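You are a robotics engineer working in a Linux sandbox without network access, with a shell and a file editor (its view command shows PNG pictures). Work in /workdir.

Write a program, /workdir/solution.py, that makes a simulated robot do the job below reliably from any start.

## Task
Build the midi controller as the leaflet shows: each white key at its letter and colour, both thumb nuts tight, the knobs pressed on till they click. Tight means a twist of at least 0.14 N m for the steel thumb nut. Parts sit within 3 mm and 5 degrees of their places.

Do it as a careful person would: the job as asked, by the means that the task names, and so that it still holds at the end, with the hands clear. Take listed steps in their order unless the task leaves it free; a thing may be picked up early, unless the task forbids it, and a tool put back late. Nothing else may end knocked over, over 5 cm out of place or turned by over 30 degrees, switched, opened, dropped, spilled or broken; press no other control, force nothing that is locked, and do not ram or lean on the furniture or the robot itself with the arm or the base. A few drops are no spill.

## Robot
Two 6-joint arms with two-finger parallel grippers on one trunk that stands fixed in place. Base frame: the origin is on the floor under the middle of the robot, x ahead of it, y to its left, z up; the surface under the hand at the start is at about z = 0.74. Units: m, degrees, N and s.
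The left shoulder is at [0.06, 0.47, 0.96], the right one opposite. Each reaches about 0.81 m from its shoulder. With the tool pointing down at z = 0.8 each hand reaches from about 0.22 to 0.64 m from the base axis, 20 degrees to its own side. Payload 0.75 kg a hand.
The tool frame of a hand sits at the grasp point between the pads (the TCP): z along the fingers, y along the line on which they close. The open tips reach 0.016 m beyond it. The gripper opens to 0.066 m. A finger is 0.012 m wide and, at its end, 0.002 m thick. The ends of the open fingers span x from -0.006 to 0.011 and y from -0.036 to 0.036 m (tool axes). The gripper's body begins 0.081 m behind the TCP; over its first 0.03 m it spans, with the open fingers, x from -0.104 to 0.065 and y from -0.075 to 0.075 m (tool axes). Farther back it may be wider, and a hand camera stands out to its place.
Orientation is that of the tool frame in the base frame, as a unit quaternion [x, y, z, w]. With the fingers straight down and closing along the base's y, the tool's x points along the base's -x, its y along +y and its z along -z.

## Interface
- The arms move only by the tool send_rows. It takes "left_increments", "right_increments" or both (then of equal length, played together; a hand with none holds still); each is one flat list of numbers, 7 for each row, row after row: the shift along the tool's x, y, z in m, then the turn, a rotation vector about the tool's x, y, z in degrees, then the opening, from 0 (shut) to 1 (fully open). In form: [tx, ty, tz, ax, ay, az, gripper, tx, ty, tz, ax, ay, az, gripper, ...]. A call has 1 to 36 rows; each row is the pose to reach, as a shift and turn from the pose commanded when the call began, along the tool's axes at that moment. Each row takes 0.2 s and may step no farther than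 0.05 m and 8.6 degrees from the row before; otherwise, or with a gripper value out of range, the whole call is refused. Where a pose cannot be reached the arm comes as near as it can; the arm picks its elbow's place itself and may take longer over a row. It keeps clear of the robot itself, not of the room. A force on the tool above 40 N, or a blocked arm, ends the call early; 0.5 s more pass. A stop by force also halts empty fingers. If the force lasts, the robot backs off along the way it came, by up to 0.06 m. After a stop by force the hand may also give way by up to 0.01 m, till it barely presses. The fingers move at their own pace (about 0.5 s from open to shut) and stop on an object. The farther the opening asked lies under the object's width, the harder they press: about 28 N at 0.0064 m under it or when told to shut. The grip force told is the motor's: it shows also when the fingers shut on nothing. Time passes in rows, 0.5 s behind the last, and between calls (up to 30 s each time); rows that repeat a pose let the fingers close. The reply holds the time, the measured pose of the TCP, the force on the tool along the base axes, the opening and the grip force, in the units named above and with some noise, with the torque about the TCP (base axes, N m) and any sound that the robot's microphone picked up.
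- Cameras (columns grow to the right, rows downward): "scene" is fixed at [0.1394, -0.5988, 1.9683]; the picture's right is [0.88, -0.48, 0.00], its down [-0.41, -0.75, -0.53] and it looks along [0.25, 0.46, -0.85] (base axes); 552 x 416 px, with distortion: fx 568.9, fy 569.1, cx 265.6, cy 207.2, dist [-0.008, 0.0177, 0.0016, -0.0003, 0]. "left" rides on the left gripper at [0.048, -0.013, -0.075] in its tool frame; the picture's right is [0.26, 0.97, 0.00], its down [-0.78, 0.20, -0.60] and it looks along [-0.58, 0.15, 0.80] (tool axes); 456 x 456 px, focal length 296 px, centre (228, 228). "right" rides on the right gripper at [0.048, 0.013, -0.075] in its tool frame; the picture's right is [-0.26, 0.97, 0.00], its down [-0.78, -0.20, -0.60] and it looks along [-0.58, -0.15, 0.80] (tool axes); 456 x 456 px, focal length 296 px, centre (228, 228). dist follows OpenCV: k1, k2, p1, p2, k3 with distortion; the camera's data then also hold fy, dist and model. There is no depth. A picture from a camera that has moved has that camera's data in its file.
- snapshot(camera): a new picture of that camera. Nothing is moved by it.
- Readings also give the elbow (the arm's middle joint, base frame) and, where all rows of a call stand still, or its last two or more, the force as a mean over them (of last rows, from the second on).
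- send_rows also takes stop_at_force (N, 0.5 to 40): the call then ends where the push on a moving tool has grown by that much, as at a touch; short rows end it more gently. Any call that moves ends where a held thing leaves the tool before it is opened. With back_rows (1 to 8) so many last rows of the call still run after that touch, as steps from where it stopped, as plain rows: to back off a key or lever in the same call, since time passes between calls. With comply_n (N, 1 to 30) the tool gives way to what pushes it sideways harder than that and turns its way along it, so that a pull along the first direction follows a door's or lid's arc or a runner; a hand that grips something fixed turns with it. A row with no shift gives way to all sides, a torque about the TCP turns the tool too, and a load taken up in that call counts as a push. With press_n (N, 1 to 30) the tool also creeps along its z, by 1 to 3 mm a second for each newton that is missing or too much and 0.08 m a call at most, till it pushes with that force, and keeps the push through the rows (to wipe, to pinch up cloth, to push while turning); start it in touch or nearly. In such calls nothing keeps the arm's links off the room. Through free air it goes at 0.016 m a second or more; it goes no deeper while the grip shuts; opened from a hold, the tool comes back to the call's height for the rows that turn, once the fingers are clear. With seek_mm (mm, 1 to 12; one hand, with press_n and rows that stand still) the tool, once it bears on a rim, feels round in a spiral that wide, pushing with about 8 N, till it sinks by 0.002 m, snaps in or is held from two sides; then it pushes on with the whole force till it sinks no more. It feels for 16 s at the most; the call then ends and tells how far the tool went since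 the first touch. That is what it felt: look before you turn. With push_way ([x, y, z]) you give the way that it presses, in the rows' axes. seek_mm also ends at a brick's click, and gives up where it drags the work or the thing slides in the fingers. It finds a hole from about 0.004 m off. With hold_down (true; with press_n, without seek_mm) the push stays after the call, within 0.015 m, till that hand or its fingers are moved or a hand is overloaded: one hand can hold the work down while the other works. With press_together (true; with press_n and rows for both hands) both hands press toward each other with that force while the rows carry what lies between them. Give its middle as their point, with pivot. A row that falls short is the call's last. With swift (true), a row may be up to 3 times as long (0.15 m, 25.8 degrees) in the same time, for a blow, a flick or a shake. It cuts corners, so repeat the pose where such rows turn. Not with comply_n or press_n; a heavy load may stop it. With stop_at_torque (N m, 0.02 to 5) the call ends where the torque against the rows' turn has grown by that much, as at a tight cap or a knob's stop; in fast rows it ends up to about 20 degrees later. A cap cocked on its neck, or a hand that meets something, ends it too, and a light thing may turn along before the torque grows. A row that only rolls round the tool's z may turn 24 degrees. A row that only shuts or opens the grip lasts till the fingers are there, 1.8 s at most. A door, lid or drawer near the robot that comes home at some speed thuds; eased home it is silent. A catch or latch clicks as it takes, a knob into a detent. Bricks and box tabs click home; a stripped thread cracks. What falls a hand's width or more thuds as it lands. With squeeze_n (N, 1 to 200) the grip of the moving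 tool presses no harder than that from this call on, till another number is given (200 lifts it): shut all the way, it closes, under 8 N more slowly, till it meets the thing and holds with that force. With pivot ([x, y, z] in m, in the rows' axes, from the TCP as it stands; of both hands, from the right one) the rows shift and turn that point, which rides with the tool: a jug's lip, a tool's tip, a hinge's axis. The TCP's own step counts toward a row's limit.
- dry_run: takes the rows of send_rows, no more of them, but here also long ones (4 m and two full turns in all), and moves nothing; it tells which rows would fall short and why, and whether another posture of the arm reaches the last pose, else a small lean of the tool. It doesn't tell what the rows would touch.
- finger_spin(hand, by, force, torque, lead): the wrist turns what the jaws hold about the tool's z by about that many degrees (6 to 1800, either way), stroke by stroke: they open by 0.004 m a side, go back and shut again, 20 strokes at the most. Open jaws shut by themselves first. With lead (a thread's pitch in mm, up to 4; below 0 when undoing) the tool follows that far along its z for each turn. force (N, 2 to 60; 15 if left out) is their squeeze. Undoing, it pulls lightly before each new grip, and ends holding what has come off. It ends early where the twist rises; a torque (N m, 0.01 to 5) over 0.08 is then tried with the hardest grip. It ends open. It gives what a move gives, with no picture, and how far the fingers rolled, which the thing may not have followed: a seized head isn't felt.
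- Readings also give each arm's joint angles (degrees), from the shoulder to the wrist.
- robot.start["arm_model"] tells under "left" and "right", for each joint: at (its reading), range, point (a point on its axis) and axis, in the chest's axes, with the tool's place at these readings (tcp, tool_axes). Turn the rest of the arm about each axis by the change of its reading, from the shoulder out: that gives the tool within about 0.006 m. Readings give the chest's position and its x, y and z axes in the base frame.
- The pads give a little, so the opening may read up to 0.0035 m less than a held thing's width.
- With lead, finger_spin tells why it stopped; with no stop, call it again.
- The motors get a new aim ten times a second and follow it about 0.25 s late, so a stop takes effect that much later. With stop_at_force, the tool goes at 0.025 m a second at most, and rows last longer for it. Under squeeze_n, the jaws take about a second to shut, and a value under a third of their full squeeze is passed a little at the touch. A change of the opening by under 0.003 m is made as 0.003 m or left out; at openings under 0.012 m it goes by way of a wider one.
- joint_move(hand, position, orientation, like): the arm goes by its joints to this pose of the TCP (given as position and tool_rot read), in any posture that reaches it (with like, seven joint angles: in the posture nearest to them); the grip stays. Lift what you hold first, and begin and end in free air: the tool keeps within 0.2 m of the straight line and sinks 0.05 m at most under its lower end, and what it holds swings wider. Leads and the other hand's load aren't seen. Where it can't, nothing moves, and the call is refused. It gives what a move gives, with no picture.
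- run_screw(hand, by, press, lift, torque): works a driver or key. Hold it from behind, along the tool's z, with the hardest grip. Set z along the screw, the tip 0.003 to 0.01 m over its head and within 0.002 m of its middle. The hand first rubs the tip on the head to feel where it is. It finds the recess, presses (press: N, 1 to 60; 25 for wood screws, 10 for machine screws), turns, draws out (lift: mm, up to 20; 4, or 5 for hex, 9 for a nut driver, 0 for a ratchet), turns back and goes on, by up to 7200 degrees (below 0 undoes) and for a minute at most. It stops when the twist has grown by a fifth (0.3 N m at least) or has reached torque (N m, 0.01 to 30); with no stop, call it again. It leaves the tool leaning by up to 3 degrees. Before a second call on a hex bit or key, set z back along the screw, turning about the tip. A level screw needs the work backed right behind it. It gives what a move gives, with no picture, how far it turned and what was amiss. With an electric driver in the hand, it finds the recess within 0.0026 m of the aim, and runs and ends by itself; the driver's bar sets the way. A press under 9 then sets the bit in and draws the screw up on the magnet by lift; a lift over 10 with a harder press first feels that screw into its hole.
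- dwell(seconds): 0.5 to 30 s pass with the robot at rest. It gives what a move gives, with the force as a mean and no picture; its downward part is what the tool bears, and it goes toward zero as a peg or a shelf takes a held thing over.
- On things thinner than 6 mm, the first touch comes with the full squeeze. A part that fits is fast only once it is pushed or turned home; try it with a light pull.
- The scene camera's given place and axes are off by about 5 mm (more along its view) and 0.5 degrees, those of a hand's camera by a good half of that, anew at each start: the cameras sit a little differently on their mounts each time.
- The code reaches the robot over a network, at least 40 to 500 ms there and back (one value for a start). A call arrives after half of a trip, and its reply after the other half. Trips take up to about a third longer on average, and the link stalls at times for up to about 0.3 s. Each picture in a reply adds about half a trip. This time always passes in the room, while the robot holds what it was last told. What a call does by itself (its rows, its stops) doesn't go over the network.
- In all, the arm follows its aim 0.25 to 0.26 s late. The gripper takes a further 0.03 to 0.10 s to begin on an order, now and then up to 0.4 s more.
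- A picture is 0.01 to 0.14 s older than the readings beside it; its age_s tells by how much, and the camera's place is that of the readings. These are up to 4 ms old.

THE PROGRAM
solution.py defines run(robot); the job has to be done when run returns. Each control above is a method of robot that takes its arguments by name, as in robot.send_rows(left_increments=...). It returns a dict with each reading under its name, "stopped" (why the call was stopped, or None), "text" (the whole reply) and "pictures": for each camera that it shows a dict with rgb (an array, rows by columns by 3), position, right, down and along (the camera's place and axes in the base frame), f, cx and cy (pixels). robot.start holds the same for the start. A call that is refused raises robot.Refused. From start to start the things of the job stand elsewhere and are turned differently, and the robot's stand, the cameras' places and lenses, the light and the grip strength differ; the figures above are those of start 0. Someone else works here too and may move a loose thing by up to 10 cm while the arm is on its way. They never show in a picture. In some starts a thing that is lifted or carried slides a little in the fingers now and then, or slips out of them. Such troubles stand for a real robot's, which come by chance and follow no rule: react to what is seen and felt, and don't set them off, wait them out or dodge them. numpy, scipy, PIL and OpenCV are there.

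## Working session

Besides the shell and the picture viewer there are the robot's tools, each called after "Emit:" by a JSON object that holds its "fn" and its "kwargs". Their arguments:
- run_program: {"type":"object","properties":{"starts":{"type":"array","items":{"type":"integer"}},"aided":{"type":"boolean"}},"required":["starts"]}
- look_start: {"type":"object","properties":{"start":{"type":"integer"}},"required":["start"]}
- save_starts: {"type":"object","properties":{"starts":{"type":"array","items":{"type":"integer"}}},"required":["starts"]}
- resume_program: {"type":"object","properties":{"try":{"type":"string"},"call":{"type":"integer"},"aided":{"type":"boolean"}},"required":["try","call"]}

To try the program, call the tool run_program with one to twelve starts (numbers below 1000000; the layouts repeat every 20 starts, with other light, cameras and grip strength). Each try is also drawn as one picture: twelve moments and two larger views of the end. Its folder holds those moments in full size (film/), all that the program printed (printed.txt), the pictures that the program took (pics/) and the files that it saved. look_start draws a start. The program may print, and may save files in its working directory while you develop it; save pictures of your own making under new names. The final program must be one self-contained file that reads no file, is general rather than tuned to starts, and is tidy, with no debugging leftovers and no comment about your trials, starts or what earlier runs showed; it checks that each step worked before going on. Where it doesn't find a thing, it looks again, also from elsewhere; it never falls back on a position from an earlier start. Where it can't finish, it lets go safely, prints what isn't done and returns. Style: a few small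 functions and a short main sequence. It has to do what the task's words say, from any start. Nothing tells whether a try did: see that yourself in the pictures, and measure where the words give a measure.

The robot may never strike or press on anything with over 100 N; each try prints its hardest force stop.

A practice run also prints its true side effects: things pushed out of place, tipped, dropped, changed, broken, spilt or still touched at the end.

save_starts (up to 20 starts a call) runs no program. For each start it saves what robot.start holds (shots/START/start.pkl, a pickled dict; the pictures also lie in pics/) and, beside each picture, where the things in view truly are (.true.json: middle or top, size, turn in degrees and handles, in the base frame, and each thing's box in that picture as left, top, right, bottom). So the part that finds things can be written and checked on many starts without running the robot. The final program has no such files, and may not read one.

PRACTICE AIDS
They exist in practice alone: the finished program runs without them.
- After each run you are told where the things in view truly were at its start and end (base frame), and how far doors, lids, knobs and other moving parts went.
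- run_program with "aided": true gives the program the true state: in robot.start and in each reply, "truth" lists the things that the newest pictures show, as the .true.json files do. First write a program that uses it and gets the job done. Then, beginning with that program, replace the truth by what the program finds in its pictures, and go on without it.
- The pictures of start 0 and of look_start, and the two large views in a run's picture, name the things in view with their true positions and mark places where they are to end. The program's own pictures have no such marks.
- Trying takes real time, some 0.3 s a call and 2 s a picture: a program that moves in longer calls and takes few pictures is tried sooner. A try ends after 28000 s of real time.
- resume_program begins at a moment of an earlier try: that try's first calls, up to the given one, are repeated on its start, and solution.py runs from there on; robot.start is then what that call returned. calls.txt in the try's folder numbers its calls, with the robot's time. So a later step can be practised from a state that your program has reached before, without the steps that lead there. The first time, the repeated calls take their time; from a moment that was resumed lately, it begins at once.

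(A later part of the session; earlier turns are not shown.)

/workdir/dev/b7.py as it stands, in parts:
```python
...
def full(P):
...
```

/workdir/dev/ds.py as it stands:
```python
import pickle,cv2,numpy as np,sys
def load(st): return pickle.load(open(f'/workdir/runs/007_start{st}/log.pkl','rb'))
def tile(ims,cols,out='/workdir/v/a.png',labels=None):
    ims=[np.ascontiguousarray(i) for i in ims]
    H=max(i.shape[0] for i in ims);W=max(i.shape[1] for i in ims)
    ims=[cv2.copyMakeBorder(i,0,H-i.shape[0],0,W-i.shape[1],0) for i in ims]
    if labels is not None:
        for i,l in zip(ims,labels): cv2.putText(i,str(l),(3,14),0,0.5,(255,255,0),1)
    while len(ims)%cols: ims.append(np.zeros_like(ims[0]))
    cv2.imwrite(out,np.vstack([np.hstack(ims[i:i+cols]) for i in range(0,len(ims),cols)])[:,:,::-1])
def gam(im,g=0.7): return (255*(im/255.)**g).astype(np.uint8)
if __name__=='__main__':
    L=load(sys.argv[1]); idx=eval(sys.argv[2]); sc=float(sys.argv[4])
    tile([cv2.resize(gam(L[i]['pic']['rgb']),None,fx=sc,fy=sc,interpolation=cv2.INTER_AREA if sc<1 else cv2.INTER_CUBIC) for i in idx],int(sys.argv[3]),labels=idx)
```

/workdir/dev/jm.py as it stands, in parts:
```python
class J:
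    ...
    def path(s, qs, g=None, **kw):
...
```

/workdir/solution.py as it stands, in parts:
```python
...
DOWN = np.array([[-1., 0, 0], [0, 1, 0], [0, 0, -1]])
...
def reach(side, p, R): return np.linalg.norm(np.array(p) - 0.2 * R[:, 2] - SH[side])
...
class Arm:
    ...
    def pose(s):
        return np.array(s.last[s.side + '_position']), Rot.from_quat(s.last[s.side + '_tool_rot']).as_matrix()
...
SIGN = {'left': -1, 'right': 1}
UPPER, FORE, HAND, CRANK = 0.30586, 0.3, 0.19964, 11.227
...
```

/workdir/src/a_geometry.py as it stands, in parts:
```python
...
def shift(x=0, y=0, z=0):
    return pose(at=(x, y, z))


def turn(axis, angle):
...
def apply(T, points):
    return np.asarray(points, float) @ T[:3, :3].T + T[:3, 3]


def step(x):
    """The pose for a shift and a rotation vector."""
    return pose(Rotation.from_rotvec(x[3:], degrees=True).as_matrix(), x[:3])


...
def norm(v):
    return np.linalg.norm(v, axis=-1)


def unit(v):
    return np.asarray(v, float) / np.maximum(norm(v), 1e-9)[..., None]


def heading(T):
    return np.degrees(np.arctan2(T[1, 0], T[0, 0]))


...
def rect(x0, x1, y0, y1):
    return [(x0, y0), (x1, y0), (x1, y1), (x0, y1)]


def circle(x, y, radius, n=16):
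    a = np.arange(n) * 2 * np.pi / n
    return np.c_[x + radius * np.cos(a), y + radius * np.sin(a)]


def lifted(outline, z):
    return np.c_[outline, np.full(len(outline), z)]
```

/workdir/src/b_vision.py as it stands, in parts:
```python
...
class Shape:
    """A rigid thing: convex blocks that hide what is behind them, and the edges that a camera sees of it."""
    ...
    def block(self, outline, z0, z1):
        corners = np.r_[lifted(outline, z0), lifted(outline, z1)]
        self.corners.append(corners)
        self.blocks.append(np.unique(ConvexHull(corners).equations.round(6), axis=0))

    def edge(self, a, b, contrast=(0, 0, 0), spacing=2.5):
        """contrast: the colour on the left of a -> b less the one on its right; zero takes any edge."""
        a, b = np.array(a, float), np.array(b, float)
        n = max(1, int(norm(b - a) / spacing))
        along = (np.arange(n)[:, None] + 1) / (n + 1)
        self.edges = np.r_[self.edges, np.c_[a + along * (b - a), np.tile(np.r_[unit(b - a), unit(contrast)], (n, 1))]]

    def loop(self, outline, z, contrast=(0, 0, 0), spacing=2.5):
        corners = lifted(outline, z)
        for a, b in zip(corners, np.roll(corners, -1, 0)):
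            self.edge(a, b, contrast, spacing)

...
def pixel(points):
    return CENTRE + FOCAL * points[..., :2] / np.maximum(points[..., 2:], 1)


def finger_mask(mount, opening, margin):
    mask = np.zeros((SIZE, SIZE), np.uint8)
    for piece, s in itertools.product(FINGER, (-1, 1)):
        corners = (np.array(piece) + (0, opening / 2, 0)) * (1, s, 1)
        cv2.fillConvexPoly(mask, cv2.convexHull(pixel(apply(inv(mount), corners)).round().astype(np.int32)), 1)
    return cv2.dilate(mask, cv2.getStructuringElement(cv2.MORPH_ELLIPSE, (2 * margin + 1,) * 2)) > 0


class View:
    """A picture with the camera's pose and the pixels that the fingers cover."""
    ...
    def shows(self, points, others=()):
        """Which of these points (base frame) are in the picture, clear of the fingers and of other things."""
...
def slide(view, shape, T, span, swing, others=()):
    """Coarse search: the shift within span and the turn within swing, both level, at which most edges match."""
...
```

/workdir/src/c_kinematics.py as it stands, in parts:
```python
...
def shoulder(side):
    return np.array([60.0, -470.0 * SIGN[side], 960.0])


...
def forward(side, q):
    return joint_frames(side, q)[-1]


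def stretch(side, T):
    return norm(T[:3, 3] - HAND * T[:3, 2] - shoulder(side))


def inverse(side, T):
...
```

```bash
cd /workdir && cat > src/d_kit.py <<'E'
# ---------------------------------------------------------------- the kit
# A part's origin is the middle of its underside, x runs along it. The case's x runs from its letters to its hinge pins.

MAT_Z, TABLE_Z = 749.0, 740.0
BRIGHT, DARK, RED = (1, 1, 1), (-1, -1, -1), (1, -0.5, -0.5)
PITCH, HINGE_X, HOLE_X, KEY_BED, HINGE_TIP = 23.5, 59.55, 61.95, 19.5, 39.0
STUD_X, STUD_Y, STUD_TIP, CHEEK_TOP = 55.55, 106.5, 60.5, 39.5
# letter: label colour, the label's hue against the mat, and the two sides of the key's shank
WHITE_KEYS = {'C': ((200, 50, 50), (1.10, 0.02), -1.65, 11.05), 'D': ((235, 130, 45), (0.62, -0.52), -6.33, 6.33),
              'E': ((235, 200, 55), (0.27, -0.80), -11.05, 1.65), 'F': ((80, 170, 70), (-0.40, -0.42), -0.95, 11.05),
              'G': ((50, 165, 165), (-0.52, 0.12), -4.34, 7.67), 'A': ((60, 100, 190), (-0.20, 0.56), -7.67, 4.34),
              'B': ((150, 70, 185), (0.52, 0.70), -11.05, 0.95), 'high C': ((230, 100, 150), (0.64, 0.28), -11.05, 11.05)}
BLACK_KEYS = {'C#': 72.83, 'D#': 44.65, 'F#': 3.36, 'G#': -23.5, 'A#': -50.36}
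SHAFTS, SHAFT_Y, RAIL_TOP, SHAFT_TIP = {'orange': -66.3, 'green': -26.3}, 2.2, 9.5, 23.0


def label_y(letter):
    return (3.5 - list(WHITE_KEYS).index(letter)) * PITCH


def case_shape():
    s = Shape()
    for side in (-1, 1):
        s.block(rect(-87.1, 78.05, 95.2 * side, 117.8 * side), 0, 38.9)
        s.block(circle(STUD_X, STUD_Y * side, 2.5, 6), 38, STUD_TIP)
        top = lifted([(-87.1, 95.4 * side), (-87.1, 117.65 * side), (78.05, 117.65 * side), (78.05, 95.4 * side)][::-side], 38.9)
        for i in range(4):
            s.edge(top[i], top[(i + 1) % 4], (1, -0.8, -0.2) if i < 3 else (1, 0, -0.5), 4)
    for x0, x1, z, contrast in ((-60.35, -48.5, 19.55, RED), (2.55, 12.45, 19.55, RED), (51.6, 67.2, 19.4, BRIGHT)):
        s.block(rect(x0, x1, -94.45, 94.45), 0, z)
        s.loop(rect(x0, x1, -94.45, 94.45), z, contrast)
    for x0, x1, z in ((69.3, 78.5, 38.7), (-87.4, -74.9, 19.0), (-87, 78, 9.0)):
        s.block(rect(x0, x1, -94.45, 94.45), 0, z)
    for letter, (colour, _, _, _) in WHITE_KEYS.items():
        s.loop(rect(-85.65, -75.65, label_y(letter) - 6, label_y(letter) + 6), 19.0, np.array(colour) - 0.7 * np.mean(colour))
    return s


def white_key_shape(letter):
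    colour, _, y0, y1 = WHITE_KEYS[letter]
    s = Shape()
    s.block(rect(-69.9, -25.1, -11.05, 11.05), 0, 15)
    s.block(rect(-30, 69.9, y0, y1), 0, 15)
    top = lifted([(-69.9, -11.05), (-25.1, -11.05), (-25.1, y0), (69.9, y0), (69.9, y1), (-25.1, y1), (-25.1, 11.05), (-69.9, 11.05)], 15)
    for a, b in zip(top, np.roll(top, -1, 0)):
        if norm(b - a) > 1:
            s.edge(a, b, BRIGHT, 2.5 if a[1] == b[1] else 1.5)
    s.loop(rect(-63, -53, -6, 6), 15, np.array(colour) - 230, 2)
    s.loop(circle(HOLE_X, (y0 + y1) / 2, 2.58, 12), 15, DARK)
    return s


def black_key_shape():
    s = Shape()
    for outline, z0, z1 in ((rect(-46.8, 46.8, -5.8, 5.8), 0, 14.8), (rect(-45.3, 8.8, -4.9, 4.9), 14.8, 24.8)):
        s.block(outline, max(z0 - 5, 0), z1)
        s.loop(outline, z1)
        for x, y in outline:
            s.edge((x, y, z0), (x, y, z1))
    s.loop(rect(-46.8, 46.8, -5.8, 5.8), 0)
    s.loop(circle(38.9, 0, 2.58, 12), 14.8, DARK)
    return s


def strip_shape():
    s = Shape()
    s.block(rect(-94.1, 94.1, -10.2, 10.2), 0, 2)
    s.block(rect(-91.8, 91.8, -6.8, 6.8), 1, 5)
    s.block(rect(-88, 88, -4, 4), 4, 8.5)
    s.loop(rect(-94.1, 94.1, -10.2, 10.2), 2, (-1, 0.6, -0.4), 2)
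    s.loop(rect(-91.8, 91.8, -6.8, 6.8), 5, (1, -0.3, 0.7), 2)
    return s


def rail_shape():
    s = Shape()
    s.block(rect(-118, 118, -23, 23), 0, RAIL_TOP)
    s.loop(rect(-118, 118, -23, 23), RAIL_TOP, (-1, 0, 1))
    s.loop(rect(12.25, 78.35, -4.2, 15.85), RAIL_TOP)
    for x in (-STUD_Y, STUD_Y):
        s.loop(circle(x, 0, 3.28, 14), RAIL_TOP, DARK)
    for x in SHAFTS.values():
        s.block(circle(x, SHAFT_Y, 2.76, 8), RAIL_TOP - 1, SHAFT_TIP)
        s.loop(circle(x, SHAFT_Y, 2.76, 8), SHAFT_TIP - 0.3)
    return s


CASE = case_shape()


E
cat > src/e_arm.py <<'E'
# ---------------------------------------------------------------- the arms

# How far the joints' zero points, the camera's mount and the arm's base may be from their nominal values.
ERROR_SPREAD = np.array([0.01, 1, 1, 4, 2, 3, 2, 2, 5, 0.3, 0.3, 0.3, 30, 30, 2, 0.5, 0.5, 6])
JOINT_LOW, JOINT_HIGH = np.array([-120, -60, -30, -85, 8, -170]), np.array([120, 100, 150, 85, 118, 170])
FULL_OPENING, FULL_STRETCH = 66.0, 598.0


def vector(values):
    return [float(v) for v in np.ravel(values)]


def reading_pose(reply, side):
    return pose(Rotation.from_quat(reply[side + '_tool_rot']).as_matrix(), np.array(reply[side + '_position']) * 1000)


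def camera_pose(picture):
    axes = np.array([picture['right'], picture['down'], picture['along']]).T
    return pose(Rotation.from_matrix(axes).as_matrix(), np.array(picture['position']) * 1000)


def friction(q):
    """Where the joints come to rest against their aims: a droop under gravity, give or take the friction."""
    out = (UPPER * np.sin(np.radians(q[1] + CRANK)) + FORE * np.sin(np.radians(q[1] + q[2]))) / 580
    return np.array([0, 1.35 * out, 0.4, 0, 0, 0]), np.array([0.3, 0.3 + 0.5 * out, 0.35, 0.1, 0.1, 0.25])


class Arm:
    """One arm. Poses are true ones: the readings are corrected by what calibration has found."""

    def __init__(self, robot, side):
        self.robot, self.side = robot, side
        self.nominal_mount = shift(48.2, 12.75 * SIGN[side], -74.6) @ turn('z', 14.85 * SIGN[side] - 90) @ turn('x', 36.68) @ turn('z', 180)
        self.camera_bias = (camera_pose(robot.start['pictures'][side]) - reading_pose(robot.start, side) @ self.nominal_mount)[:3, 3]
        self.base, self.mount, self.zero = self.corrections(np.zeros(18))
        self.margin, self.mat_colour = 14, np.array([85.0, 90.0, 73.0])
        self.grip, self.held, self.way = FULL_OPENING, None, np.zeros(6)
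        self.note(robot.start, lost=True)

    def corrections(self, error):
        at = pose(at=shoulder(self.side))
        return at @ step(error[12:]) @ inv(at), self.nominal_mount @ step(error[6:12]), error[:6]

    def note(self, reply, lost=False):
        self.reply, read = reply, reading_pose(reply, self.side)
        self.q = inverse(self.side, read)
        self.opening = reply[self.side + '_gripper_width'] * 1000
        self.force = np.array(reply[self.side + '_contact_force'])
        if lost or reply.get('stopped'):
            self.commanded, self.planned, self.synced = read, self.q, False

    def tool(self, q=None):
        return self.base @ forward(self.side, (self.q if q is None else q) + self.zero)

    def joints(self, T):
        return inverse(self.side, inv(self.base) @ T) - self.zero

    def reaches(self, T, spare=0):
        q = self.joints(T)
        return stretch(self.side, inv(self.base) @ T) < FULL_STRETCH - spare and (q > JOINT_LOW).all() and (q < JOINT_HIGH).all()

    def send(self, aims, **options):
        """Plays joint aims as rows; returns why the call was stopped, if it was."""
        for k in range(0, len(aims), 16):
            poses = [forward(self.side, q) for q in aims[k:k + 16]]
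            rows = [np.r_[gap(self.commanded, T) / (1000, 1000, 1000, 1, 1, 1), self.grip / FULL_OPENING] for T in poses]
            self.commanded = poses[-1]
            self.note(self.robot.send_rows(**{self.side + '_increments': vector(rows)}, **options))
            if self.reply['stopped']:
                return self.reply['stopped']
        return None

    def aim(self, q):
        """The aim that brings the joints to q from where they were last headed, against droop and friction."""
        droop, drag = friction(q)
        moved = q - self.planned
        self.way = np.where(abs(moved) > 0.02, np.sign(moved), self.way)
        self.planned = q
        aim = q - droop + drag * self.way
        aim[2] = max(aim[2], CRANK + 9)
        return aim

    def follow(self, path, **options):
        """Goes through the joint positions of path, in rows short enough for the robot."""
        aims, last = [], inverse(self.side, self.commanded)
        for q in path:
            aim = self.aim(q)
            d = gap(forward(self.side, last), forward(self.side, aim))
            n = int(max(norm(d[:3]) / 42, norm(d[3:]) / 7.8)) + 1
            aims += [last + (aim - last) * (i + 1) / n for i in range(n)]
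            last = aim
        return self.send(aims, **options)

    def resync(self):
        """Makes the commanded pose known again, after a stop or a call in which the robot chose its own way."""
        if not self.synced:
            T = forward(self.side, self.q - friction(self.q)[0])
            self.note(self.robot.joint_move(hand=self.side, position=vector(T[:3, 3] / 1000), like=self.reply[self.side + '_joint angles'],
                                            orientation=vector(Rotation.from_matrix(T[:3, :3]).as_quat())))
            self.commanded, self.planned, self.way, self.synced = T, self.q, np.zeros(6), True

    def line(self, goal, stride=15, start=None):
        start = self.tool(self.planned) if start is None else start
        d = gap(start, goal)
        n = int(max(norm(d[:3]) / stride, norm(d[3:]) / 6)) + 1
        return [self.joints(start @ step(d * (i + 1) / n)) for i in range(n)]

    def raised(self, T, floor):
        """T, lifted till the hand and what it holds are above floor, and drawn in if that is out of reach."""
        points = HAND_POINTS if self.held is None else np.r_[HAND_POINTS, self.held.points_in_hand()]
        T = shift(z=max(0, floor - apply(T, points)[:, 2].min())) @ T
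        inward = unit((shoulder(self.side) - T[:3, 3] + HAND * T[:3, 2]) * (1, 1, 0))
        return pose(at=inward * 1.1 * max(0, stretch(self.side, inv(self.base) @ T) - FULL_STRETCH)) @ T

    def travel(self, goal, floor=MAT_Z + 85):
        """Goes up, over at a height that clears the kit, and down to goal."""
        if not self.synced:
            self.follow(self.line(self.raised(self.tool(), floor), 30))
            self.resync()
        start, end = self.raised(self.tool(self.planned), floor), self.raised(goal, floor)
        a, b = self.joints(start), self.joints(end)
        n = int(abs((b - a) / (3.5, 4, 5, 7, 7, 7.3)).max()) + 1
        over = [self.joints(self.raised(self.tool(a + (b - a) * (i + 1) / n), floor)) for i in range(n)]
        return self.follow(self.line(start, 30) + over + self.line(goal, 25, end))

    def look(self):
        picture = self.robot.snapshot(camera=self.side)['pictures'][self.side]
        q = inverse(self.side, pose(at=-self.camera_bias) @ camera_pose(picture) @ inv(self.nominal_mount))
        view = View(picture['rgb'], self.tool(q) @ self.mount, finger_mask(self.mount, self.opening, self.margin))
        view.q, view.tool, view.arm = q, self.tool(q), self
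        return view


HAND_POINTS = np.array([(x, y, -81) for x in (-104, 65) for y in (-75, 75)] + [(x, y, 16) for x in (-3, 8) for y in (-35, 35)])


def aimed(arm, target, distance, rotation):
    """The tool pose with this rotation that shows target in the part of the picture that the fingers leave free."""
    camera = rotation @ arm.mount
    return pose(at=np.asarray(target) - camera[:3, :3] @ unit((0, -0.3, 1)) * distance - camera[:3, 3]) @ rotation


def viewpoints(arm, target, distance, floor, rolls=range(0, 360, 30), leans=range(-30, 31, 15)):
    """All poses from which arm can look at target, each with the angle of that look from the vertical."""
    found = []
    for roll, a, b in itertools.product(rolls, leans, leans):
        T = aimed(arm, target, distance, turn('x', a) @ turn('y', b) @ turn('z', roll) @ DOWN)
        if apply(T, HAND_POINTS)[:, 2].min() > floor and arm.reaches(T, 8):
            found.append((np.degrees(np.arccos(unit((T @ arm.mount)[:3, 3] - target)[2])), T))
    return found


E
cat > src/f_find.py <<'E'
# ---------------------------------------------------------------- finding things

# Hues against the mat: log(red / green) and log(blue / green).
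HUES = {'mat': (0, 0), 'grey': (0.13, 0.08), 'wood': (0.32, -0.29), 'cheek': (0.38, -0.05), 'felt': (1.3, 0.15),
        'blue': (-0.16, 0.32), 'orange': (0.72, -1.05), 'green': (-0.7, -0.6)}
CELL = 2.0
GRID = np.dstack(np.meshgrid(np.arange(180, 800, CELL), np.arange(-700, 700, CELL), indexing='ij'))


def tint(view):
    """The picture as two hues and a brightness, all against the mat's colour."""
    logs = np.log((cv2.GaussianBlur(view.rgb, (0, 0), 1.0) + 4) / (view.arm.mat_colour + 4))
    return np.dstack([logs[..., 0] - logs[..., 1], logs[..., 2] - logs[..., 1], logs.mean(2)]).astype(np.float32)


def colour_masks(tints):
    nearest = norm(tints[..., None, :2] - np.array(list(HUES.values()), np.float32)).argmin(-1)
    masks = {name: nearest == k for k, name in enumerate(HUES)}
    masks['white'] = masks['grey'] & (tints[..., 2] > 0.2)
    return masks


def floor_plan(views, z):
    """Colour masks of the table from above at height z, each spot from the view that shows it most steeply."""
    points = lifted(GRID.reshape(-1, 2), z)
    tints, best = np.zeros((len(points), 3), np.float32), np.full(len(points), 0.55)
    for view in views:
        steep = unit(view.camera[:3, 3] - points)[:, 2] * view.shows(points)
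        uv = pixel(apply(inv(view.camera), points)).reshape(GRID.shape)
        better = steep > best
        tints[better], best[better] = view.colours(uv, tint(view)).reshape(-1, 3)[better], steep[better]
    seen = (best > 0.55).reshape(GRID.shape[:2])
    return {name: mask & seen for name, mask in colour_masks(tints.reshape(seen.shape + (3,))).items()} | {'seen': seen}


def stencil(length, width, yaw):
    r = int(np.hypot(length, width) / 2 / CELL) + 6
    x, y = np.meshgrid(*[np.arange(-r, r + 1) * CELL] * 2, indexing='ij')
    c, s = np.cos(np.radians(yaw)), np.sin(np.radians(yaw))
    return np.maximum(abs(c * x + s * y) - length / 2, abs(c * y - s * x) - width / 2)


def bars(mask, length, width, count):
    """Level poses of the patches in mask that look most like a bar of that size, best first."""
    best, angle = np.zeros(mask.shape, np.float32), np.zeros(mask.shape)
    for yaw in np.arange(0, 180, np.clip(600 / length, 4, 45)):
        outside = stencil(length, width, yaw)
        core, rim = outside <= 0, (outside > 4) & (outside < 10)
        score = cv2.filter2D(mask.astype(np.float32), -1, core / core.sum() - 0.9 * rim / rim.sum(), borderType=cv2.BORDER_CONSTANT)
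        angle[score > best] = yaw
        best = np.maximum(best, score)
    found = []
    while len(found) < count and best.max() > 0.25:
        i = np.unravel_index(best.argmax(), best.shape)
        found.append(shift(*GRID[i]) @ turn('z', angle[i]))
        local = abs((GRID - GRID[i]) @ found[-1][:2, :2])
        best[(local[..., 0] < 0.6 * length + 4) & (local[..., 1] < 0.6 * width + 6)] = 0
    return found


def spot_case(view, others=()):
    """Finds the case in one picture by a wooden cheek, wherever it stands."""
    best = Fit(None)
    for bar, yaw, side in itertools.product(bars(floor_plan([view], MAT_Z + 32)['cheek'], 165, 26, 3), (0, 180), (-1, 1)):
        T = shift(z=MAT_Z) @ bar @ turn('z', yaw) @ shift(4.5, STUD_Y * side)
        found = fit(view, CASE, slide(view, CASE, T, 30, 9, others), T, (30, 30, 20, 6, 6, 8), others, (14, 8, 5, 3, 2))
        if found.count * found.share > best.count * best.share:
            best = found
    return best if best.share > 0.6 and best.count > 150 else None


# ---------------------------------------------------------------- calibration


def solve_errors(arm, sightings, case):
    def misses(error):
        base, mount, zero = arm.corrections(error)
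        return np.r_[np.hstack([weight @ gap(seen, inv(base @ forward(arm.side, q + zero) @ mount) @ case)
                                for q, seen, weight in sightings]), error / ERROR_SPREAD]
    solved = least_squares(misses, np.zeros(18), loss='soft_l1', f_scale=2, x_scale=ERROR_SPREAD)
    arm.base, arm.mount, arm.zero = arm.corrections(solved.x)
    arm.error = solved.x  # DEV
    return np.sqrt(np.mean(solved.fun ** 2))


def sighting(view, found):
    spread = np.linalg.inv(found.info + 1e-3 * np.eye(6)) + np.diag([0.1, 0.1, 0.1, 0.03, 0.03, 0.03]) ** 2
    return view.q, inv(view.camera) @ found.T, np.linalg.cholesky(np.linalg.inv(spread)).T


def mat_colour(view, case):
    ring = apply(case, lifted([(x, y) for x in range(-110, 111, 10) for y in range(-135, 136, 10) if abs(x + 5) > 95 or abs(y) > 130], 0))
    ring = ring[view.shows(ring, [(CASE, case)])]
    return view.colours(pixel(apply(inv(view.camera), ring))[None])[0] if len(ring) else np.zeros((0, 3))


def first_sight(arm):
    for x, y in ((510, 30), (510, -100), (510, 200), (380, 30), (510, 380), (380, 250)):
        poses = viewpoints(arm, (x, -y * SIGN[arm.side], MAT_Z), 340, MAT_Z + 150, rolls=(0,))
        if poses:
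            arm.travel(min(poses, key=lambda p: p[0])[1], MAT_Z + 150)
            view = arm.look()
            found = spot_case(view)
            if found:
                return view, found
    raise Stuck('the case is not to be seen')


def calibrate(arm, case=None):
    """Looks at the case with the wrist in many postures and solves for the arm's errors. Returns the case's pose."""
    view, found = first_sight(arm)
    if case is None:
        case = shift(*found.T[:2, 3], MAT_Z) @ turn('z', heading(found.T))
    sightings, colours = [sighting(view, found)], []
    solve_errors(arm, sightings, case)
    for k, roll in enumerate((0, 35, 70, 105, 60, 10, -35, -70, -110, -150, -175, -190)):
        poses = viewpoints(arm, case[:3, 3] + (0, 0, 20), (220, 175)[k % 2], MAT_Z + 105, rolls=(-roll * SIGN[arm.side],))
        poses = [T for slant, T in poses if slant < 48]
        if not poses:
            continue
        arm.travel(max(poses, key=lambda T: T[:2, 2] @ (np.cos(2.4 * k), np.sin(2.4 * k))), MAT_Z + 105)
        view = arm.look()
        found = fit(view, CASE, slide(view, CASE, case, 20 if len(sightings) < 5 else 8, 4), case, (20, 20, 20, 4, 4, 4), (), (12, 6, 3, 2))
        print(k, arm.q.round(), round(found.share, 2), int(found.count), gap(case, found.T).round(1))  # DEV
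        if found.share > 0.65 and found.count > 150:
            sightings.append(sighting(view, found))
            colours.append(mat_colour(view, found.T))
            misfit = solve_errors(arm, sightings, case)
    print('calibrated', len(sightings), round(misfit, 2), arm.error.round(1))  # DEV
    arm.mat_colour, arm.margin = np.median(np.vstack(colours), 0), 6
    return case


class Stuck(Exception):
    """The job cannot go on."""


def park(arm):
    arm.travel(shift(230, -430 * SIGN[arm.side], 930) @ DOWN, MAT_Z + 120)


def survey(arm):
    views = []
    for x, y in ((590, 60), (590, 270), (590, 480), (370, 480), (370, 270), (370, 60)):
        poses = viewpoints(arm, (x, -y * SIGN[arm.side], MAT_Z), 300, MAT_Z + 150, rolls=(0,))
        arm.travel(min(poses, key=lambda p: p[0] + max(0, p[1][0, 3] - 520))[1], MAT_Z + 150)
        views.append(arm.look())
    return views


E
cat > dev/mk.sh <<'E'
#!/bin/bash
# usage: mk.sh main.py  -> solution.py from src/*.py (without the z_ main) plus main
cd /workdir; cat src/[a-y]_*.py dev/devtools.py "$1" > solution.py; python3 -m py_compile solution.py
E
chmod +x dev/mk.sh
cat > dev/devtools.py <<'E'
import pickle,time
np.set_printoptions(suppress=True,precision=2,linewidth=170)
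def pack(v): return dict(rgb=v.rgb.astype(np.uint8),camera=v.camera,covered=np.packbits(v.covered),q=v.q,tool=v.tool,side=v.arm.side,mat=v.arm.mat_colour,mount=v.arm.mount)
def save(name,x): pickle.dump(x,open(name+'.pkl','wb'))
E
cat > dev/m1.py <<'E'
def run(robot):
    arms=[Arm(robot,s) for s in('left','right')];L,R=arms
    park(R);case=None;V=[]
    for a in arms:
        case=calibrate(a,case);V+=survey(a);park(a)
    G=[]
    if robot.start['left_position'][0]==0.3344:
        R.grip=20
        L.travel(shift(330,170,1000)@turn('x',-45)@turn('z',90)@DOWN,MAT_Z+150)
        for yaw in (0,90,180,-45):
            T=shift(350,-60,900)@turn('z',yaw)@DOWN
            if R.reaches(T): R.travel(T);v=L.look();G.append((pack(v),R.tool()))
    save('survey',dict(case=case,views=[pack(v) for v in V],G=G,err=[a.error for a in arms]))
    print('clock',L.reply['clock'],R.reply['clock'],case[:3,3],heading(case))
E
dev/mk.sh dev/m1.py
cat > dev/fake.py <<'E'
# kinematic stand-in for the robot: checks rows and reach, no pictures
from lib import *
S=pickle.load(open('/workdir/shots/0/start.pkl','rb'))
class Fake:
    start=S
if __name__=='__main__':
  for side in SIGN:
    a=Arm(Fake,side)
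    for c in((575,40),(475,-110),(575,-10),(475,40)):
        print(side,c,[ (len([1 for s,T in viewpoints(a,np.r_[c,769],(220,175)[k%2],MAT_Z+105,rolls=(-roll*SIGN[side],)) if s<48])) for k,roll in enumerate((0, 35, 70, 105, 60, 10, -35, -70, -110, -150, -175, -190))])
    for x,y,d in((510,30,340),(510,-100,340),(590,60,300),(590,270,300),(590,480,300),(370,480,300),(370,270,300),(370,60,300)):
        p=viewpoints(a,(x,-y*SIGN[side],MAT_Z),d,MAT_Z+150,rolls=(0,));s,T=min(p,key=lambda p:p[0]+max(0,p[1][0,3]-520));print(x,y,round(s),T[:3,3],a.joints(T))
    print([round(a.joints(shift(450,-100*SIGN[side],950)@turn('z',-r*SIGN[side])@DOWN)[5]) for r in(0, 35, 70, 105, 60, 10, -35, -70, -110, -150, -175, -190)])
E
python3 dev/fake.py
```

```text
left (575, 40) [2, 0, 2, 0, 2, 0, 1, 0, 1, 0, 3, 0]
left (475, -110) [1, 0, 1, 0, 1, 0, 1, 0, 1, 0, 1, 0]
left (575, -10) [1, 0, 1, 0, 1, 0, 1, 0, 1, 0, 1, 0]
left (475, 40) [5, 0, 6, 0, 6, 0, 3, 0, 4, 0, 6, 0]
510 30 21 [445.9   76.95 990.  ] [41.5  33.51 55.43 11.31 81.17 40.73]
510 -100 31 [445.9    7.72 969.63] [43.21 37.54 56.1  23.39 66.63 37.59]
590 60 35 [487.18  95.36 933.23] [40.85 30.68 72.45  1.37 55.82 42.28]
590 270 35 [487.18 256.48 936.11] [29.62 17.83 91.31 -8.67 58.04 33.39]
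590 480 35 [487.18 466.48 936.11] [  0.54   7.96 105.6   -0.18  51.44   0.63]
370 480 7 [374.51 466.48 962.45] [  0.55   4.53 104.76   0.14  85.71   0.52]
370 270 7 [374.51 256.48 962.45] [30.25 14.88 90.47  7.5  87.71 29.09]
370 60 11 [374.51 102.18 958.67] [40.96 27.17 73.35 21.22 81.99 35.52]
[43, 78, 113, 148, 103, 53, 8, -27, -67, -107, -132, -147]
right (575, 40) [0, 0, 1, 0, 1, 0, 0, 0, 0, 0, 1, 0]
right (475, -110) [8, 0, 8, 0, 8, 0, 6, 0, 8, 0, 8, 0]
right (575, -10) [2, 0, 1, 0, 1, 0, 1, 0, 1, 0, 1, 0]
right (475, 40) [2, 0, 3, 0, 3, 0, 2, 0, 1, 0, 3, 0]
510 30 21 [445.9  -76.95 990.  ] [41.5  33.51 55.43 11.31 81.17 40.73]
510 -100 31 [445.9   -7.72 969.63] [43.21 37.54 56.1  23.39 66.63 37.59]
590 60 35 [487.18 -95.36 933.23] [40.85 30.68 72.45  1.37 55.82 42.28]
590 270 35 [ 487.18 -256.48  936.11] [29.62 17.83 91.31 -8.67 58.04 33.39]
590 480 35 [ 487.18 -466.48  936.11] [  0.54   7.96 105.6   -0.18  51.44   0.63]
370 480 7 [ 374.51 -466.48  962.45] [  0.55   4.53 104.76   0.14  85.71   0.52]
370 270 7 [ 374.51 -256.48  962.45] [30.25 14.88 90.47  7.5  87.71 29.09]
370 60 11 [ 374.51 -102.18  958.67] [40.96 27.17 73.35 21.22 81.99 35.52]
[43, 78, 113, 148, 103, 53, 8, -27, -67, -107, -132, -147]
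```

```bash
cd /workdir && python3 - <<'E'
import re
s=open('src/e_arm.py').read()
s=s[:s.index('def aimed')]+'''def viewpoints(arm, target, distance, floor, rolls=range(0, 360, 30)):
    """Poses that show target where the fingers leave the picture free, each with its look's slant from the vertical."""
    ray = arm.mount[:3, :3] @ unit((0, -0.3, 1))
    upright = pose(Rotation.align_vectors([(0, 0, 1)], [ray])[0].as_matrix()) @ pose(at=-arm.mount[:3, 3] - distance * ray)
    found = []
    for slant, azimuth in [(0, 0)] + list(itertools.product((10, 20, 30, 40, 50), range(0, 360, 20))):
        lean = pose(at=target) @ turn('z', azimuth) @ turn('y', slant) @ turn('z', -azimuth)
        for roll in rolls:
            T = lean @ turn('z', roll) @ DOWN @ upright
            if apply(T, HAND_POINTS)[:, 2].min() > floor and arm.reaches(T, 8):
                found.append((slant, T))
    return found


'''
open('src/e_arm.py','w').write(s)
s=open('src/f_find.py').read()
s=s.replace("(220, 175)[k % 2], MAT_Z + 105, rolls=(-roll * SIGN[arm.side],))\n        poses = [T for slant, T in poses if slant < 48]","(250, 215)[k % 2], MAT_Z + 100, rolls=(-roll * SIGN[arm.side],))")
s=s.replace("max(poses, key=lambda T: T[:2, 2] @ (np.cos(2.4 * k), np.sin(2.4 * k))), MAT_Z + 105)","min(poses, key=lambda p: p[0] / 100 + p[1][:2, 2] @ (np.cos(2.4 * k), np.sin(2.4 * k)))[1], MAT_Z + 100)")
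open('src/f_find.py','w').write(s)
s=open('dev/fake.py').read()
s=s.replace("(220,175)[k%2],MAT_Z+105","(250,215)[k%2],MAT_Z+100").replace("if s<48","").replace("    for x,y,d in","    for x,y,d in [] and ")
open('dev/fake.py','w').write(s)
E
time python3 dev/fake.py
```

```text
left (575, 40) [9, 5, 18, 16, 15, 3, 7, 2, 9, 7, 17, 15]
left (475, -110) [7, 1, 12, 7, 13, 1, 5, 0, 5, 2, 8, 6]
left (575, -10) [5, 2, 13, 12, 12, 2, 6, 2, 6, 4, 13, 8]
left (475, 40) [20, 18, 35, 31, 33, 11, 16, 8, 19, 20, 29, 28]
[43, 78, 113, 148, 103, 53, 8, -27, -67, -107, -132, -147]
right (575, 40) [5, 1, 10, 5, 10, 0, 4, 0, 4, 2, 9, 7]
right (475, -110) [29, 29, 46, 40, 41, 23, 24, 15, 28, 31, 39, 36]
right (575, -10) [8, 2, 13, 12, 14, 3, 7, 2, 8, 4, 13, 10]
right (475, 40) [11, 8, 24, 18, 22, 5, 10, 3, 11, 8, 17, 16]
[43, 78, 113, 148, 103, 53, 8, -27, -67, -107, -132, -147]
real	0m0.887s
user	0m1.004s
sys	0m0.040s
```

```bash
cd /workdir && dev/mk.sh dev/m1.py
```

```text
(no output)
```

Emit:
{"fn": "run_program", "kwargs": {"starts": [0,2,8]}}

```text
start 0: the program ran to its end; ended at 212 s after 100 calls; force stops 0; side effects: none; picture: runs/008_start0/film.png
truly, at the start (base frame, m): contact strip middle [0.5, -0.2, 0.762], turned -90.0 degrees; low c key middle [0.627, 0.333, 0.756], turned 92.0 degrees; black key middle [0.615, -0.12, 0.761], turned -90.0 degrees; d key middle [0.452, 0.251, 0.756], turned -90.0 degrees; black key middle [0.615, -0.161, 0.761], turned -90.0 degrees; e key middle [0.617, 0.199, 0.756], turned -90.0 degrees; f key middle [0.404, 0.462, 0.747], turned 149.0 degrees; black key middle [0.615, -0.202, 0.761], turned -90.0 degrees; g key middle [0.452, 0.199, 0.756], turned -90.0 degrees; black key middle [0.615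, -0.243, 0.761], turned -90.0 degrees; a key middle [0.62, 0.282, 0.756], turned -93.0 degrees; black key middle [0.626, -0.295, 0.761], turned -60.0 degrees; b key middle [0.452, 0.303, 0.756], turned -90.0 degrees; high c key middle [0.619, 0.397, 0.754], turned 82.0 degrees; control rail middle [0.417, 0.04, 0.768], turned -90.0 degrees; steel thumb nut middle [0.459, -0.129, 0.757], turned -44.0 degrees
truly, at the end (base frame, m): contact strip middle [0.5, -0.2, 0.762], turned -90.0 degrees; low c key middle [0.627, 0.333, 0.756], turned 92.0 degrees; black key middle [0.615, -0.12, 0.761], turned -90.0 degrees; d key middle [0.452, 0.251, 0.756], turned -90.0 degrees; black key middle [0.615, -0.161, 0.761], turned -90.0 degrees; e key middle [0.617, 0.199, 0.756], turned -90.0 degrees; f key middle [0.404, 0.462, 0.747], turned 149.0 degrees; black key middle [0.615, -0.202, 0.761], turned -90.0 degrees; g key middle [0.452, 0.199, 0.756], turned -90.0 degrees; black key middle [0.615, -0.243, 0.761], turned -90.0 degrees; a key middle [0.62, 0.282, 0.756], turned -93.0 degrees; black key middle [0.626, -0.295, 0.761], turned -60.0 degrees; b key middle [0.452, 0.303, 0.756], turned -90.0 degrees; high c key middle [0.619, 0.397, 0.754], turned 82.0 degrees; control rail middle [0.417, 0.04, 0.768], turned -90.0 degrees; steel thumb nut middle [0.459, -0.129, 0.757], turned -44.0 degrees
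0 [25. 51. 41. 33. 81. 17.] 0.93 588 [ 0.2  1.4 -0.3  0.1  0.3  0.1]
1 [29. 40. 70. 38. 50. 41.] 0.92 547 [-0.3  0.2  0.4  0.1  0.1 -0.1]
2 [ 42.  47.  44.   2.  69. 110.] 0.93 561 [-0.6  1.2  0.8 -0.1  0.1  0. ]
3 [ 25.  46.  59.  39.  56. 118.] 0.93 554 [ 0.6  1.3 -0.8 -0.1  0.5 -0.2]
4 [ 58.  40.  72. -39.  51. 134.] 0.88 538 [ 0.4 -0.5  0.7 -0.  -0.2 -0.1]
5 [24. 54. 43. 37. 76. 24.] 0.92 510 [ 0.1 -0.2 -0.2 -0.   0.   0. ]
6 [ 23.  35.  78.  42.  53. -37.] 0.9 581 [ 0.2 -0.5 -0.  -0.1  0.2 -0.1]
7 [ 49.  48.  53. -20.  68.  -9.] 0.91 496 [-0.1 -0.5 -0.3 -0.1 -0.  -0.1]
8 [ 29.  41.  58.  17.  65. -82.] 0.89 601 [ 0.1 -0.3 -0.  -0.1 -0.1 -0. ]
9 [ 54.  45.  65. -41.  58. -69.] 0.94 536 [-0.4 -0.4 -0.1 -0.  -0.1 -0. ]
10 [  46.   50.   40.  -17.   74. -123.] 0.92 573 [-0.2  0.1 -0.1 -0.1 -0.1  0. ]
11 [  30.   42.   65.   23.   48. -164.] 0.94 581 [-0.1  0.1  0.3 -0.1  0.1 -0. ]
calibrated 13 0.72 [  0.    0.3   0.2  -3.4  -1.3   0.3   1.6  -1.9   4.4  -0.2  -0.2  -0.2 -13.6  -7.6  -0.2   0.2  -0.3  -1.2]
0 [30. 48. 54. 38. 62. 13.] 0.89 548 [-3.2  4.2 -1.7 -0.3  1.2  0.5]
1 [43. 51. 49. 12. 54. 71.] 0.9 519 [ 1.3  2.1  0.1 -0.1 -0.1 -0.1]
2 [28. 50. 55. 51. 58. 78.] 0.9 570 [-0.1 -0.1 -0.1  0.2 -0.  -0. ]
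3 [ 50.  51.  49. -13.  48. 161.] 0.93 502 [ 0.3  0.5  0.6 -0.1 -0.   0. ]
4 [ 54.  41.  68. -23.  37. 125.] 0.92 558 [ 0.1 -0.  -0.4 -0.1 -0.1 -0.1]
6 [ 54.  43.  63. -20.  52.  32.] 0.91 592 [0.4 0.3 0.1 0.  0.  0. ]
8 [ 45.  44.  56.  -6.  55. -55.] 0.86 578 [-0.1  0.   0.2 -0.1 -0.   0. ]
9 [ 55.  55.  43. -31.  60. -76.] 0.92 498 [-0.   0.1  0.  -0.   0.   0. ]
10 [  33.   51.   47.   23.   56. -141.] 0.92 586 [-0.2  0.1 -0.   0.1  0.3  0.1]
11 [  52.   52.   48.  -26.   52. -120.] 0.91 542 [ 0.2  0.1 -0.1 -0.1  0.  -0. ]
calibrated 11 0.51 [ -0.    0.2  -0.   -0.3  -0.2  -3.6   1.9   2.5   2.2  -0.2   0.2   0.1 -14.6  -4.2   0.7  -0.   -0.1  -0.1]
clock 186.5 211.0 [562.51  33.7  749.  ] -0.2712137132877539

start 2: the program ran to its end; ended at 166 s after 87 calls; force stops 0; side effects: none; picture: runs/008_start2/film.png
truly, at the start (base frame, m): contact strip middle [0.4, -0.35, 0.762], turned -90.0 degrees; low c key middle [0.517, 0.153, 0.756], turned -90.0 degrees; black key middle [0.546, -0.271, 0.761], turned -75.0 degrees; d key middle [0.352, 0.101, 0.756], turned -90.0 degrees; black key middle [0.515, -0.311, 0.761], turned -90.0 degrees; e key middle [0.517, 0.049, 0.756], turned -90.0 degrees; f key middle [0.288, 0.254, 0.755], turned -175.0 degrees; black key middle [0.515, -0.352, 0.761], turned -90.0 degrees; g key middle [0.352, 0.049, 0.756], turned -90.0 degrees; black key middle [0.515, -0.393, 0.761], turned -90.0 degrees; a key middle [0.517, 0.101, 0.756], turned -90.0 degrees; black key middle [0.529, -0.484, 0.758], turned -177.0 degrees; b key middle [0.352, 0.153, 0.756], turned -90.0 degrees; high c key middle [0.484, 0.274, 0.754], turned 9.0 degrees; control rail middle [0.317, -0.11, 0.768], turned -90.0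 degrees; steel thumb nut middle [0.25, -0.251, 0.75], turned -94.0 degrees
truly, at the end (base frame, m): contact strip middle [0.4, -0.35, 0.762], turned -90.0 degrees; low c key middle [0.517, 0.153, 0.756], turned -90.0 degrees; black key middle [0.546, -0.271, 0.761], turned -75.0 degrees; d key middle [0.352, 0.101, 0.756], turned -90.0 degrees; black key middle [0.515, -0.311, 0.761], turned -90.0 degrees; e key middle [0.517, 0.049, 0.756], turned -90.0 degrees; f key middle [0.288, 0.254, 0.755], turned -175.0 degrees; black key middle [0.515, -0.352, 0.761], turned -90.0 degrees; g key middle [0.352, 0.049, 0.756], turned -90.0 degrees; black key middle [0.515, -0.393, 0.761], turned -90.0 degrees; a key middle [0.517, 0.101, 0.756], turned -90.0 degrees; black key middle [0.529, -0.484, 0.758], turned -177.0 degrees; b key middle [0.352, 0.153, 0.756], turned -90.0 degrees; high c key middle [0.484, 0.274, 0.754], turned 9.0 degrees; control rail middle [0.317, -0.11, 0.768], turned -90.0 degrees; steel thumb nut middle [0.25, -0.251, 0.75], turned -94.0 degrees
0 [34. 54. 48. 50. 70. 14.] 0.89 582 [-5.1 -3.6  3.  -0.2  1.7 -0.8]
2 [ 56.  51.  41.   1.  62. 124.] 0.92 521 [-0.9 -4.2  1.3 -0.2 -0.1 -0.1]
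3 [ 44.  50.  54.  33.  48. 138.] 0.92 531 [ 0.2 -0.1  0.1  0.1  0.1  0.1]
4 [ 65.  42.  67. -26.  41. 137.] 0.91 548 [ 0.5 -0.2 -0.7  0.1 -0.2  0.1]
6 [ 43.  38.  74.  38.  43. -17.] 0.88 548 [ 0.1 -0.8 -0.2  0.   0.1  0. ]
8 [ 48.  49.  45.  11.  67. -61.] 0.88 561 [ 0.2 -0.7  0.1  0.1 -0.2 -0.1]
10 [  60.   52.   39.  -17.   67. -106.] 0.92 551 [-0.2 -0.1 -0.4 -0.  -0.1 -0. ]
11 [  56.   52.   46.   -7.   56. -125.] 0.92 540 [ 0.2  0.1 -0.1 -0.  -0.1  0. ]
calibrated 9 0.66 [ -0.    0.1   0.3  -4.1  -0.7  -1.   -2.    1.3  -6.8  -0.1  -0.1  -0.  -21.4 -25.6   0.1   0.3  -0.3   0.3]
0 [29. 48. 42. 22. 97. 32.] 0.91 564 [-0.6 -0.4  0.6  0.5 -0.3 -0.2]
1 [ 61.  46.  61. -30.  78. 104.] 0.86 522 [ 1.7 -0.1  0.7  0.1 -0.4  0.1]
2 [14. 31. 91. 57. 64. 57.] 0.91 577 [ 0.7 -2.2 -0.4  0.2 -0.1 -0.1]
3 [ 42.  51.  40.  -0.  89. 149.] 0.9 504 [ 0.5  0.6 -0.3  0.1 -0.1 -0.1]
4 [ 54.  10. 119. -47.  20. 150.] 0.89 530 [ 0.4  0.3 -0.3 -0.1 -0.4  0. ]
5 [23. 48. 56. 34. 87. 28.] 0.91 519 [ 0.2  0.2 -0.1  0.1  0.2  0.1]
6 [ 55.  48.  45. -17.  96.  24.] 0.89 605 [-0.2  0.2  0.2 -0.1 -0.1 -0. ]
7 [ 35.  21.  99.  13.  43. -42.] 0.85 463 [ 0.1  0.4 -0.  -0.5 -0.2 -0. ]
8 [ 45.  44.  47. -10.  94. -63.] 0.92 567 [ 0.3 -0.2 -0.2  0.2  0.1 -0. ]
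9 [ 61.  42.  68. -40.  78. -73.] 0.88 513 [-0.2  0.6  0.4  0.   0.2  0. ]
10 [  16.   33.   82.   40.   63. -169.] 0.86 513 [-0.6  0.5 -0.9  0.3  0.5  0.1]
11 [  57.   50.   49.  -31.   87. -131.] 0.87 539 [ 0.2 -0.3  0.2  0.  -0.3 -0. ]
calibrated 13 0.68 [  0.   -0.4  -0.1  -0.    0.5  -0.6  -2.1  -1.1   2.3  -0.4  -0.1  -0.    7.9 -21.8   0.4  -0.1   0.5   1.7]
clock 75.9 165.6 [ 469.75 -120.21  749.  ] 1.6256258587934926

start 8: the program ran to its end; ended at 149 s after 88 calls; force stops 0; side effects: none; picture: runs/008_start8/film.png
truly, at the start (base frame, m): contact strip middle [0.45, -0.3, 0.762], turned -90.0 degrees; low c key middle [0.567, 0.203, 0.756], turned -90.0 degrees; black key middle [0.565, -0.22, 0.761], turned -90.0 degrees; d key middle [0.402, 0.151, 0.756], turned -90.0 degrees; black key middle [0.565, -0.261, 0.761], turned -90.0 degrees; e key middle [0.567, 0.099, 0.756], turned -90.0 degrees; f key middle [0.421, 0.31, 0.754], turned 138.0 degrees; black key middle [0.565, -0.302, 0.761], turned -90.0 degrees; g key middle [0.402, 0.099, 0.756], turned -90.0 degrees; black key middle [0.565, -0.343, 0.761], turned -90.0 degrees; a key middle [0.567, 0.151, 0.756], turned -90.0 degrees; black key middle [0.636, -0.486, 0.752], turned -73.0 degrees; b key middle [0.402, 0.203, 0.756], turned -90.0 degrees; high c key middle [0.567, 0.255, 0.756], turned -90.0 degrees; control rail middle [0.31, -0.044, 0.759], turned 89.0 degrees; steel thumb nut middle [0.294, -0.243, 0.75], turned 94.0 degrees
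truly, at the end (base frame, m): contact strip middle [0.45, -0.3, 0.762], turned -90.0 degrees; low c key middle [0.567, 0.203, 0.756], turned -90.0 degrees; black key middle [0.565, -0.22, 0.761], turned -90.0 degrees; d key middle [0.402, 0.151, 0.756], turned -90.0 degrees; black key middle [0.565, -0.261, 0.761], turned -90.0 degrees; e key middle [0.567, 0.099, 0.756], turned -90.0 degrees; f key middle [0.421, 0.31, 0.754], turned 138.0 degrees; black key middle [0.565, -0.302, 0.761], turned -90.0 degrees; g key middle [0.402, 0.099, 0.756], turned -90.0 degrees; black key middle [0.565, -0.343, 0.761], turned -90.0 degrees; a key middle [0.567, 0.151, 0.756], turned -90.0 degrees; black key middle [0.636, -0.486, 0.752], turned -73.0 degrees; b key middle [0.402, 0.203, 0.756], turned -90.0 degrees; high c key middle [0.567, 0.255, 0.756], turned -90.0 degrees; control rail middle [0.31, -0.044, 0.759], turned 89.0 degrees; orange knob middle [0.305, -0.316, 0.748], turned -71.0 degrees
0 [45. 52. 38. 11. 73. 39.] 0.91 564 [-0.2  2.  -2.   0.7  0.   0.1]
1 [49. 49. 53.  3. 53. 77.] 0.9 523 [-0.8  1.6 -1.   0.2  0.4  0.2]
2 [ 49.  45.  54.   2.  54. 114.] 0.92 567 [ 1.5  0.6  0.2 -0.  -0.3  0. ]
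3 [ 40.  53.  47.  23.  55. 137.] 0.91 545 [-0.9  0.2 -0.4 -0.7 -0.  -0.2]
4 [ 61.  41.  68. -33.  43. 132.] 0.91 549 [ 1.7  0.1  0.1 -0.  -0.5  0.1]
5 [44. 55. 40. 14. 66. 45.] 0.91 480 [ 0.5 -0.5  0.6  0.1 -0.3  0. ]
6 [ 39.  38.  75.  30.  47. -20.] 0.88 564 [0.3 0.1 0.5 0.1 0.1 0.2]
8 [ 44.  49.  46.   4.  68. -65.] 0.88 589 [ 0.7 -0.3 -0.3  0.  -0.2 -0. ]
9 [ 62.  55.  44. -38.  65. -71.] 0.91 517 [ 0.5 -0.2 -0.7 -0.  -0.3 -0.1]
10 [  60.   54.   39.  -33.   70. -105.] 0.91 561 [ 0.3 -1.  -0.1 -0.3 -0.3 -0.1]
11 [  44.   50.   52.    6.   52. -144.] 0.93 565 [-0.4  0.3 -0.8 -0.1 -0.1  0. ]
calibrated 12 1.25 [ 0.  -0.7 -0.2  3.7 -2.3 -0.4  2.  -0.4  0.9  0.3 -0.1 -0.1  9.7 35.4  2.8  0.2  0.8 -0.5]
0 [22. 53. 44. 37. 89. 12.] 0.9 594 [0.5 1.8 2.2 0.1 0.4 0.5]
1 [ 52.  41.  67. -20.  60.  90.] 0.9 530 [ 1.   1.1 -0.4  0.1  0.1  0.1]
2 [18. 47. 62. 53. 74. 68.] 0.94 577 [ 0.9 -0.4 -0.4  0.3 -0.  -0. ]
3 [ 43.  52.  41.  -1.  76. 144.] 0.92 498 [ 0.1 -0.1 -0.2  0.1 -0.2  0. ]
4 [ 50.  22. 102. -29.  23. 125.] 0.91 533 [ 0.   0.4  0.3 -0.1 -0.1 -0. ]
5 [29. 54. 41. 27. 85. 30.] 0.91 476 [ 0.2  0.2 -0.2  0.1 -0.  -0. ]
6 [ 54.  42.  59. -21.  75.  25.] 0.91 595 [-0.1 -0.2  0.  -0.1 -0.1 -0. ]
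7 [ 35.  36.  74.  13.  56. -44.] 0.86 454 [-0.4 -0.2 -0.2 -0.2 -0.3 -0.1]
8 [ 44.  46.  45. -10.  85. -65.] 0.91 545 [ 0.6 -0.1  0.5  0.2 -0.1  0. ]
9 [ 57.  49.  56. -38.  74. -81.] 0.92 500 [-0.6 -0.1  0.1  0.1  0.2  0.1]
10 [  24.   49.   50.   26.   75. -154.] 0.9 574 [-0.3  0.6 -0.8  0.3  0.2 -0.1]
11 [  53.   54.   40.  -26.   81. -138.] 0.9 536 [ 0.1 -0.  -0.  -0.1 -0.1 -0.1]
calibrated 13 0.75 [ -0.   -0.4   0.2  -0.5  -2.3   0.9  -2.5   2.1  -1.7  -0.3   0.1   0.2 -16.3  31.9   2.3  -0.1   0.5  -1.6]
clock 74.6 149.3 [527.1  -42.58 749.  ] -1.6175545429534364
```

```bash
cd /workdir && cat >> dev/lib.py <<'E'
class _A: pass
def unpack(d):
    v=View(d['rgb'],d['camera'],np.unpackbits(d['covered'])[:456*456].reshape(456,456)>0);v.q=d['q'];v.tool=d['tool'];v.arm=_A();v.arm.mat_colour=d['mat'];v.arm.side=d['side'];v.arm.mount=d['mount'];return v
PAL=dict(mat=(90,120,90),grey=(20,20,20),wood=(200,170,110),cheek=(130,70,40),felt=(230,0,0),blue=(60,110,220),orange=(255,140,0),green=(0,220,0),white=(255,255,255))
def planpic(m):
    im=np.full(m['mat'].shape+(3,),(70,0,70),np.uint8)
    for k,c in PAL.items(): im[m[k]]=c
    return np.ascontiguousarray(im[::-1,::-1])
E
python3 - <<'E'
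import sys;sys.path.insert(0,'/workdir/dev')
from lib import *
out=[]
for st in(0,2,8):
    S=pickle.load(open(f'runs/008_start{st}/survey.pkl','rb'));V=[unpack(d) for d in S['views']]
    t=time.time();out.append(planpic(floor_plan(V,MAT_Z+10)));print(time.time()-t)
tile(out,2);A=cv2.imread('v/a.png')
tile([cv2.resize(gam(v.rgb),None,fx=.512,fy=.512,interpolation=cv2.INTER_AREA) for v in V],6);B=cv2.imread('v/a.png');cv2.imwrite('v/a.png',np.vstack([A,cv2.resize(B,(A.shape[1],B.shape[0]))]))
S=pickle.load(open(f'runs/008_start0/survey.pkl','rb'));out=[]
for d,T in S['G']:
    v=unpack(d);im=cv2.resize(gam(v.rgb,0.5),None,fx=1.5,fy=1.5)
    for p in pixel(apply(inv(v.camera)@T,HAND_POINTS)): cv2.circle(im,tuple((p*1.5).astype(int)),2,(255,0,0),-1)
    out.append(im)
tile(out,2,'v/b.png')
E
```

```text
0.41361331939697266
0.3735170364379883
0.3746194839477539
```

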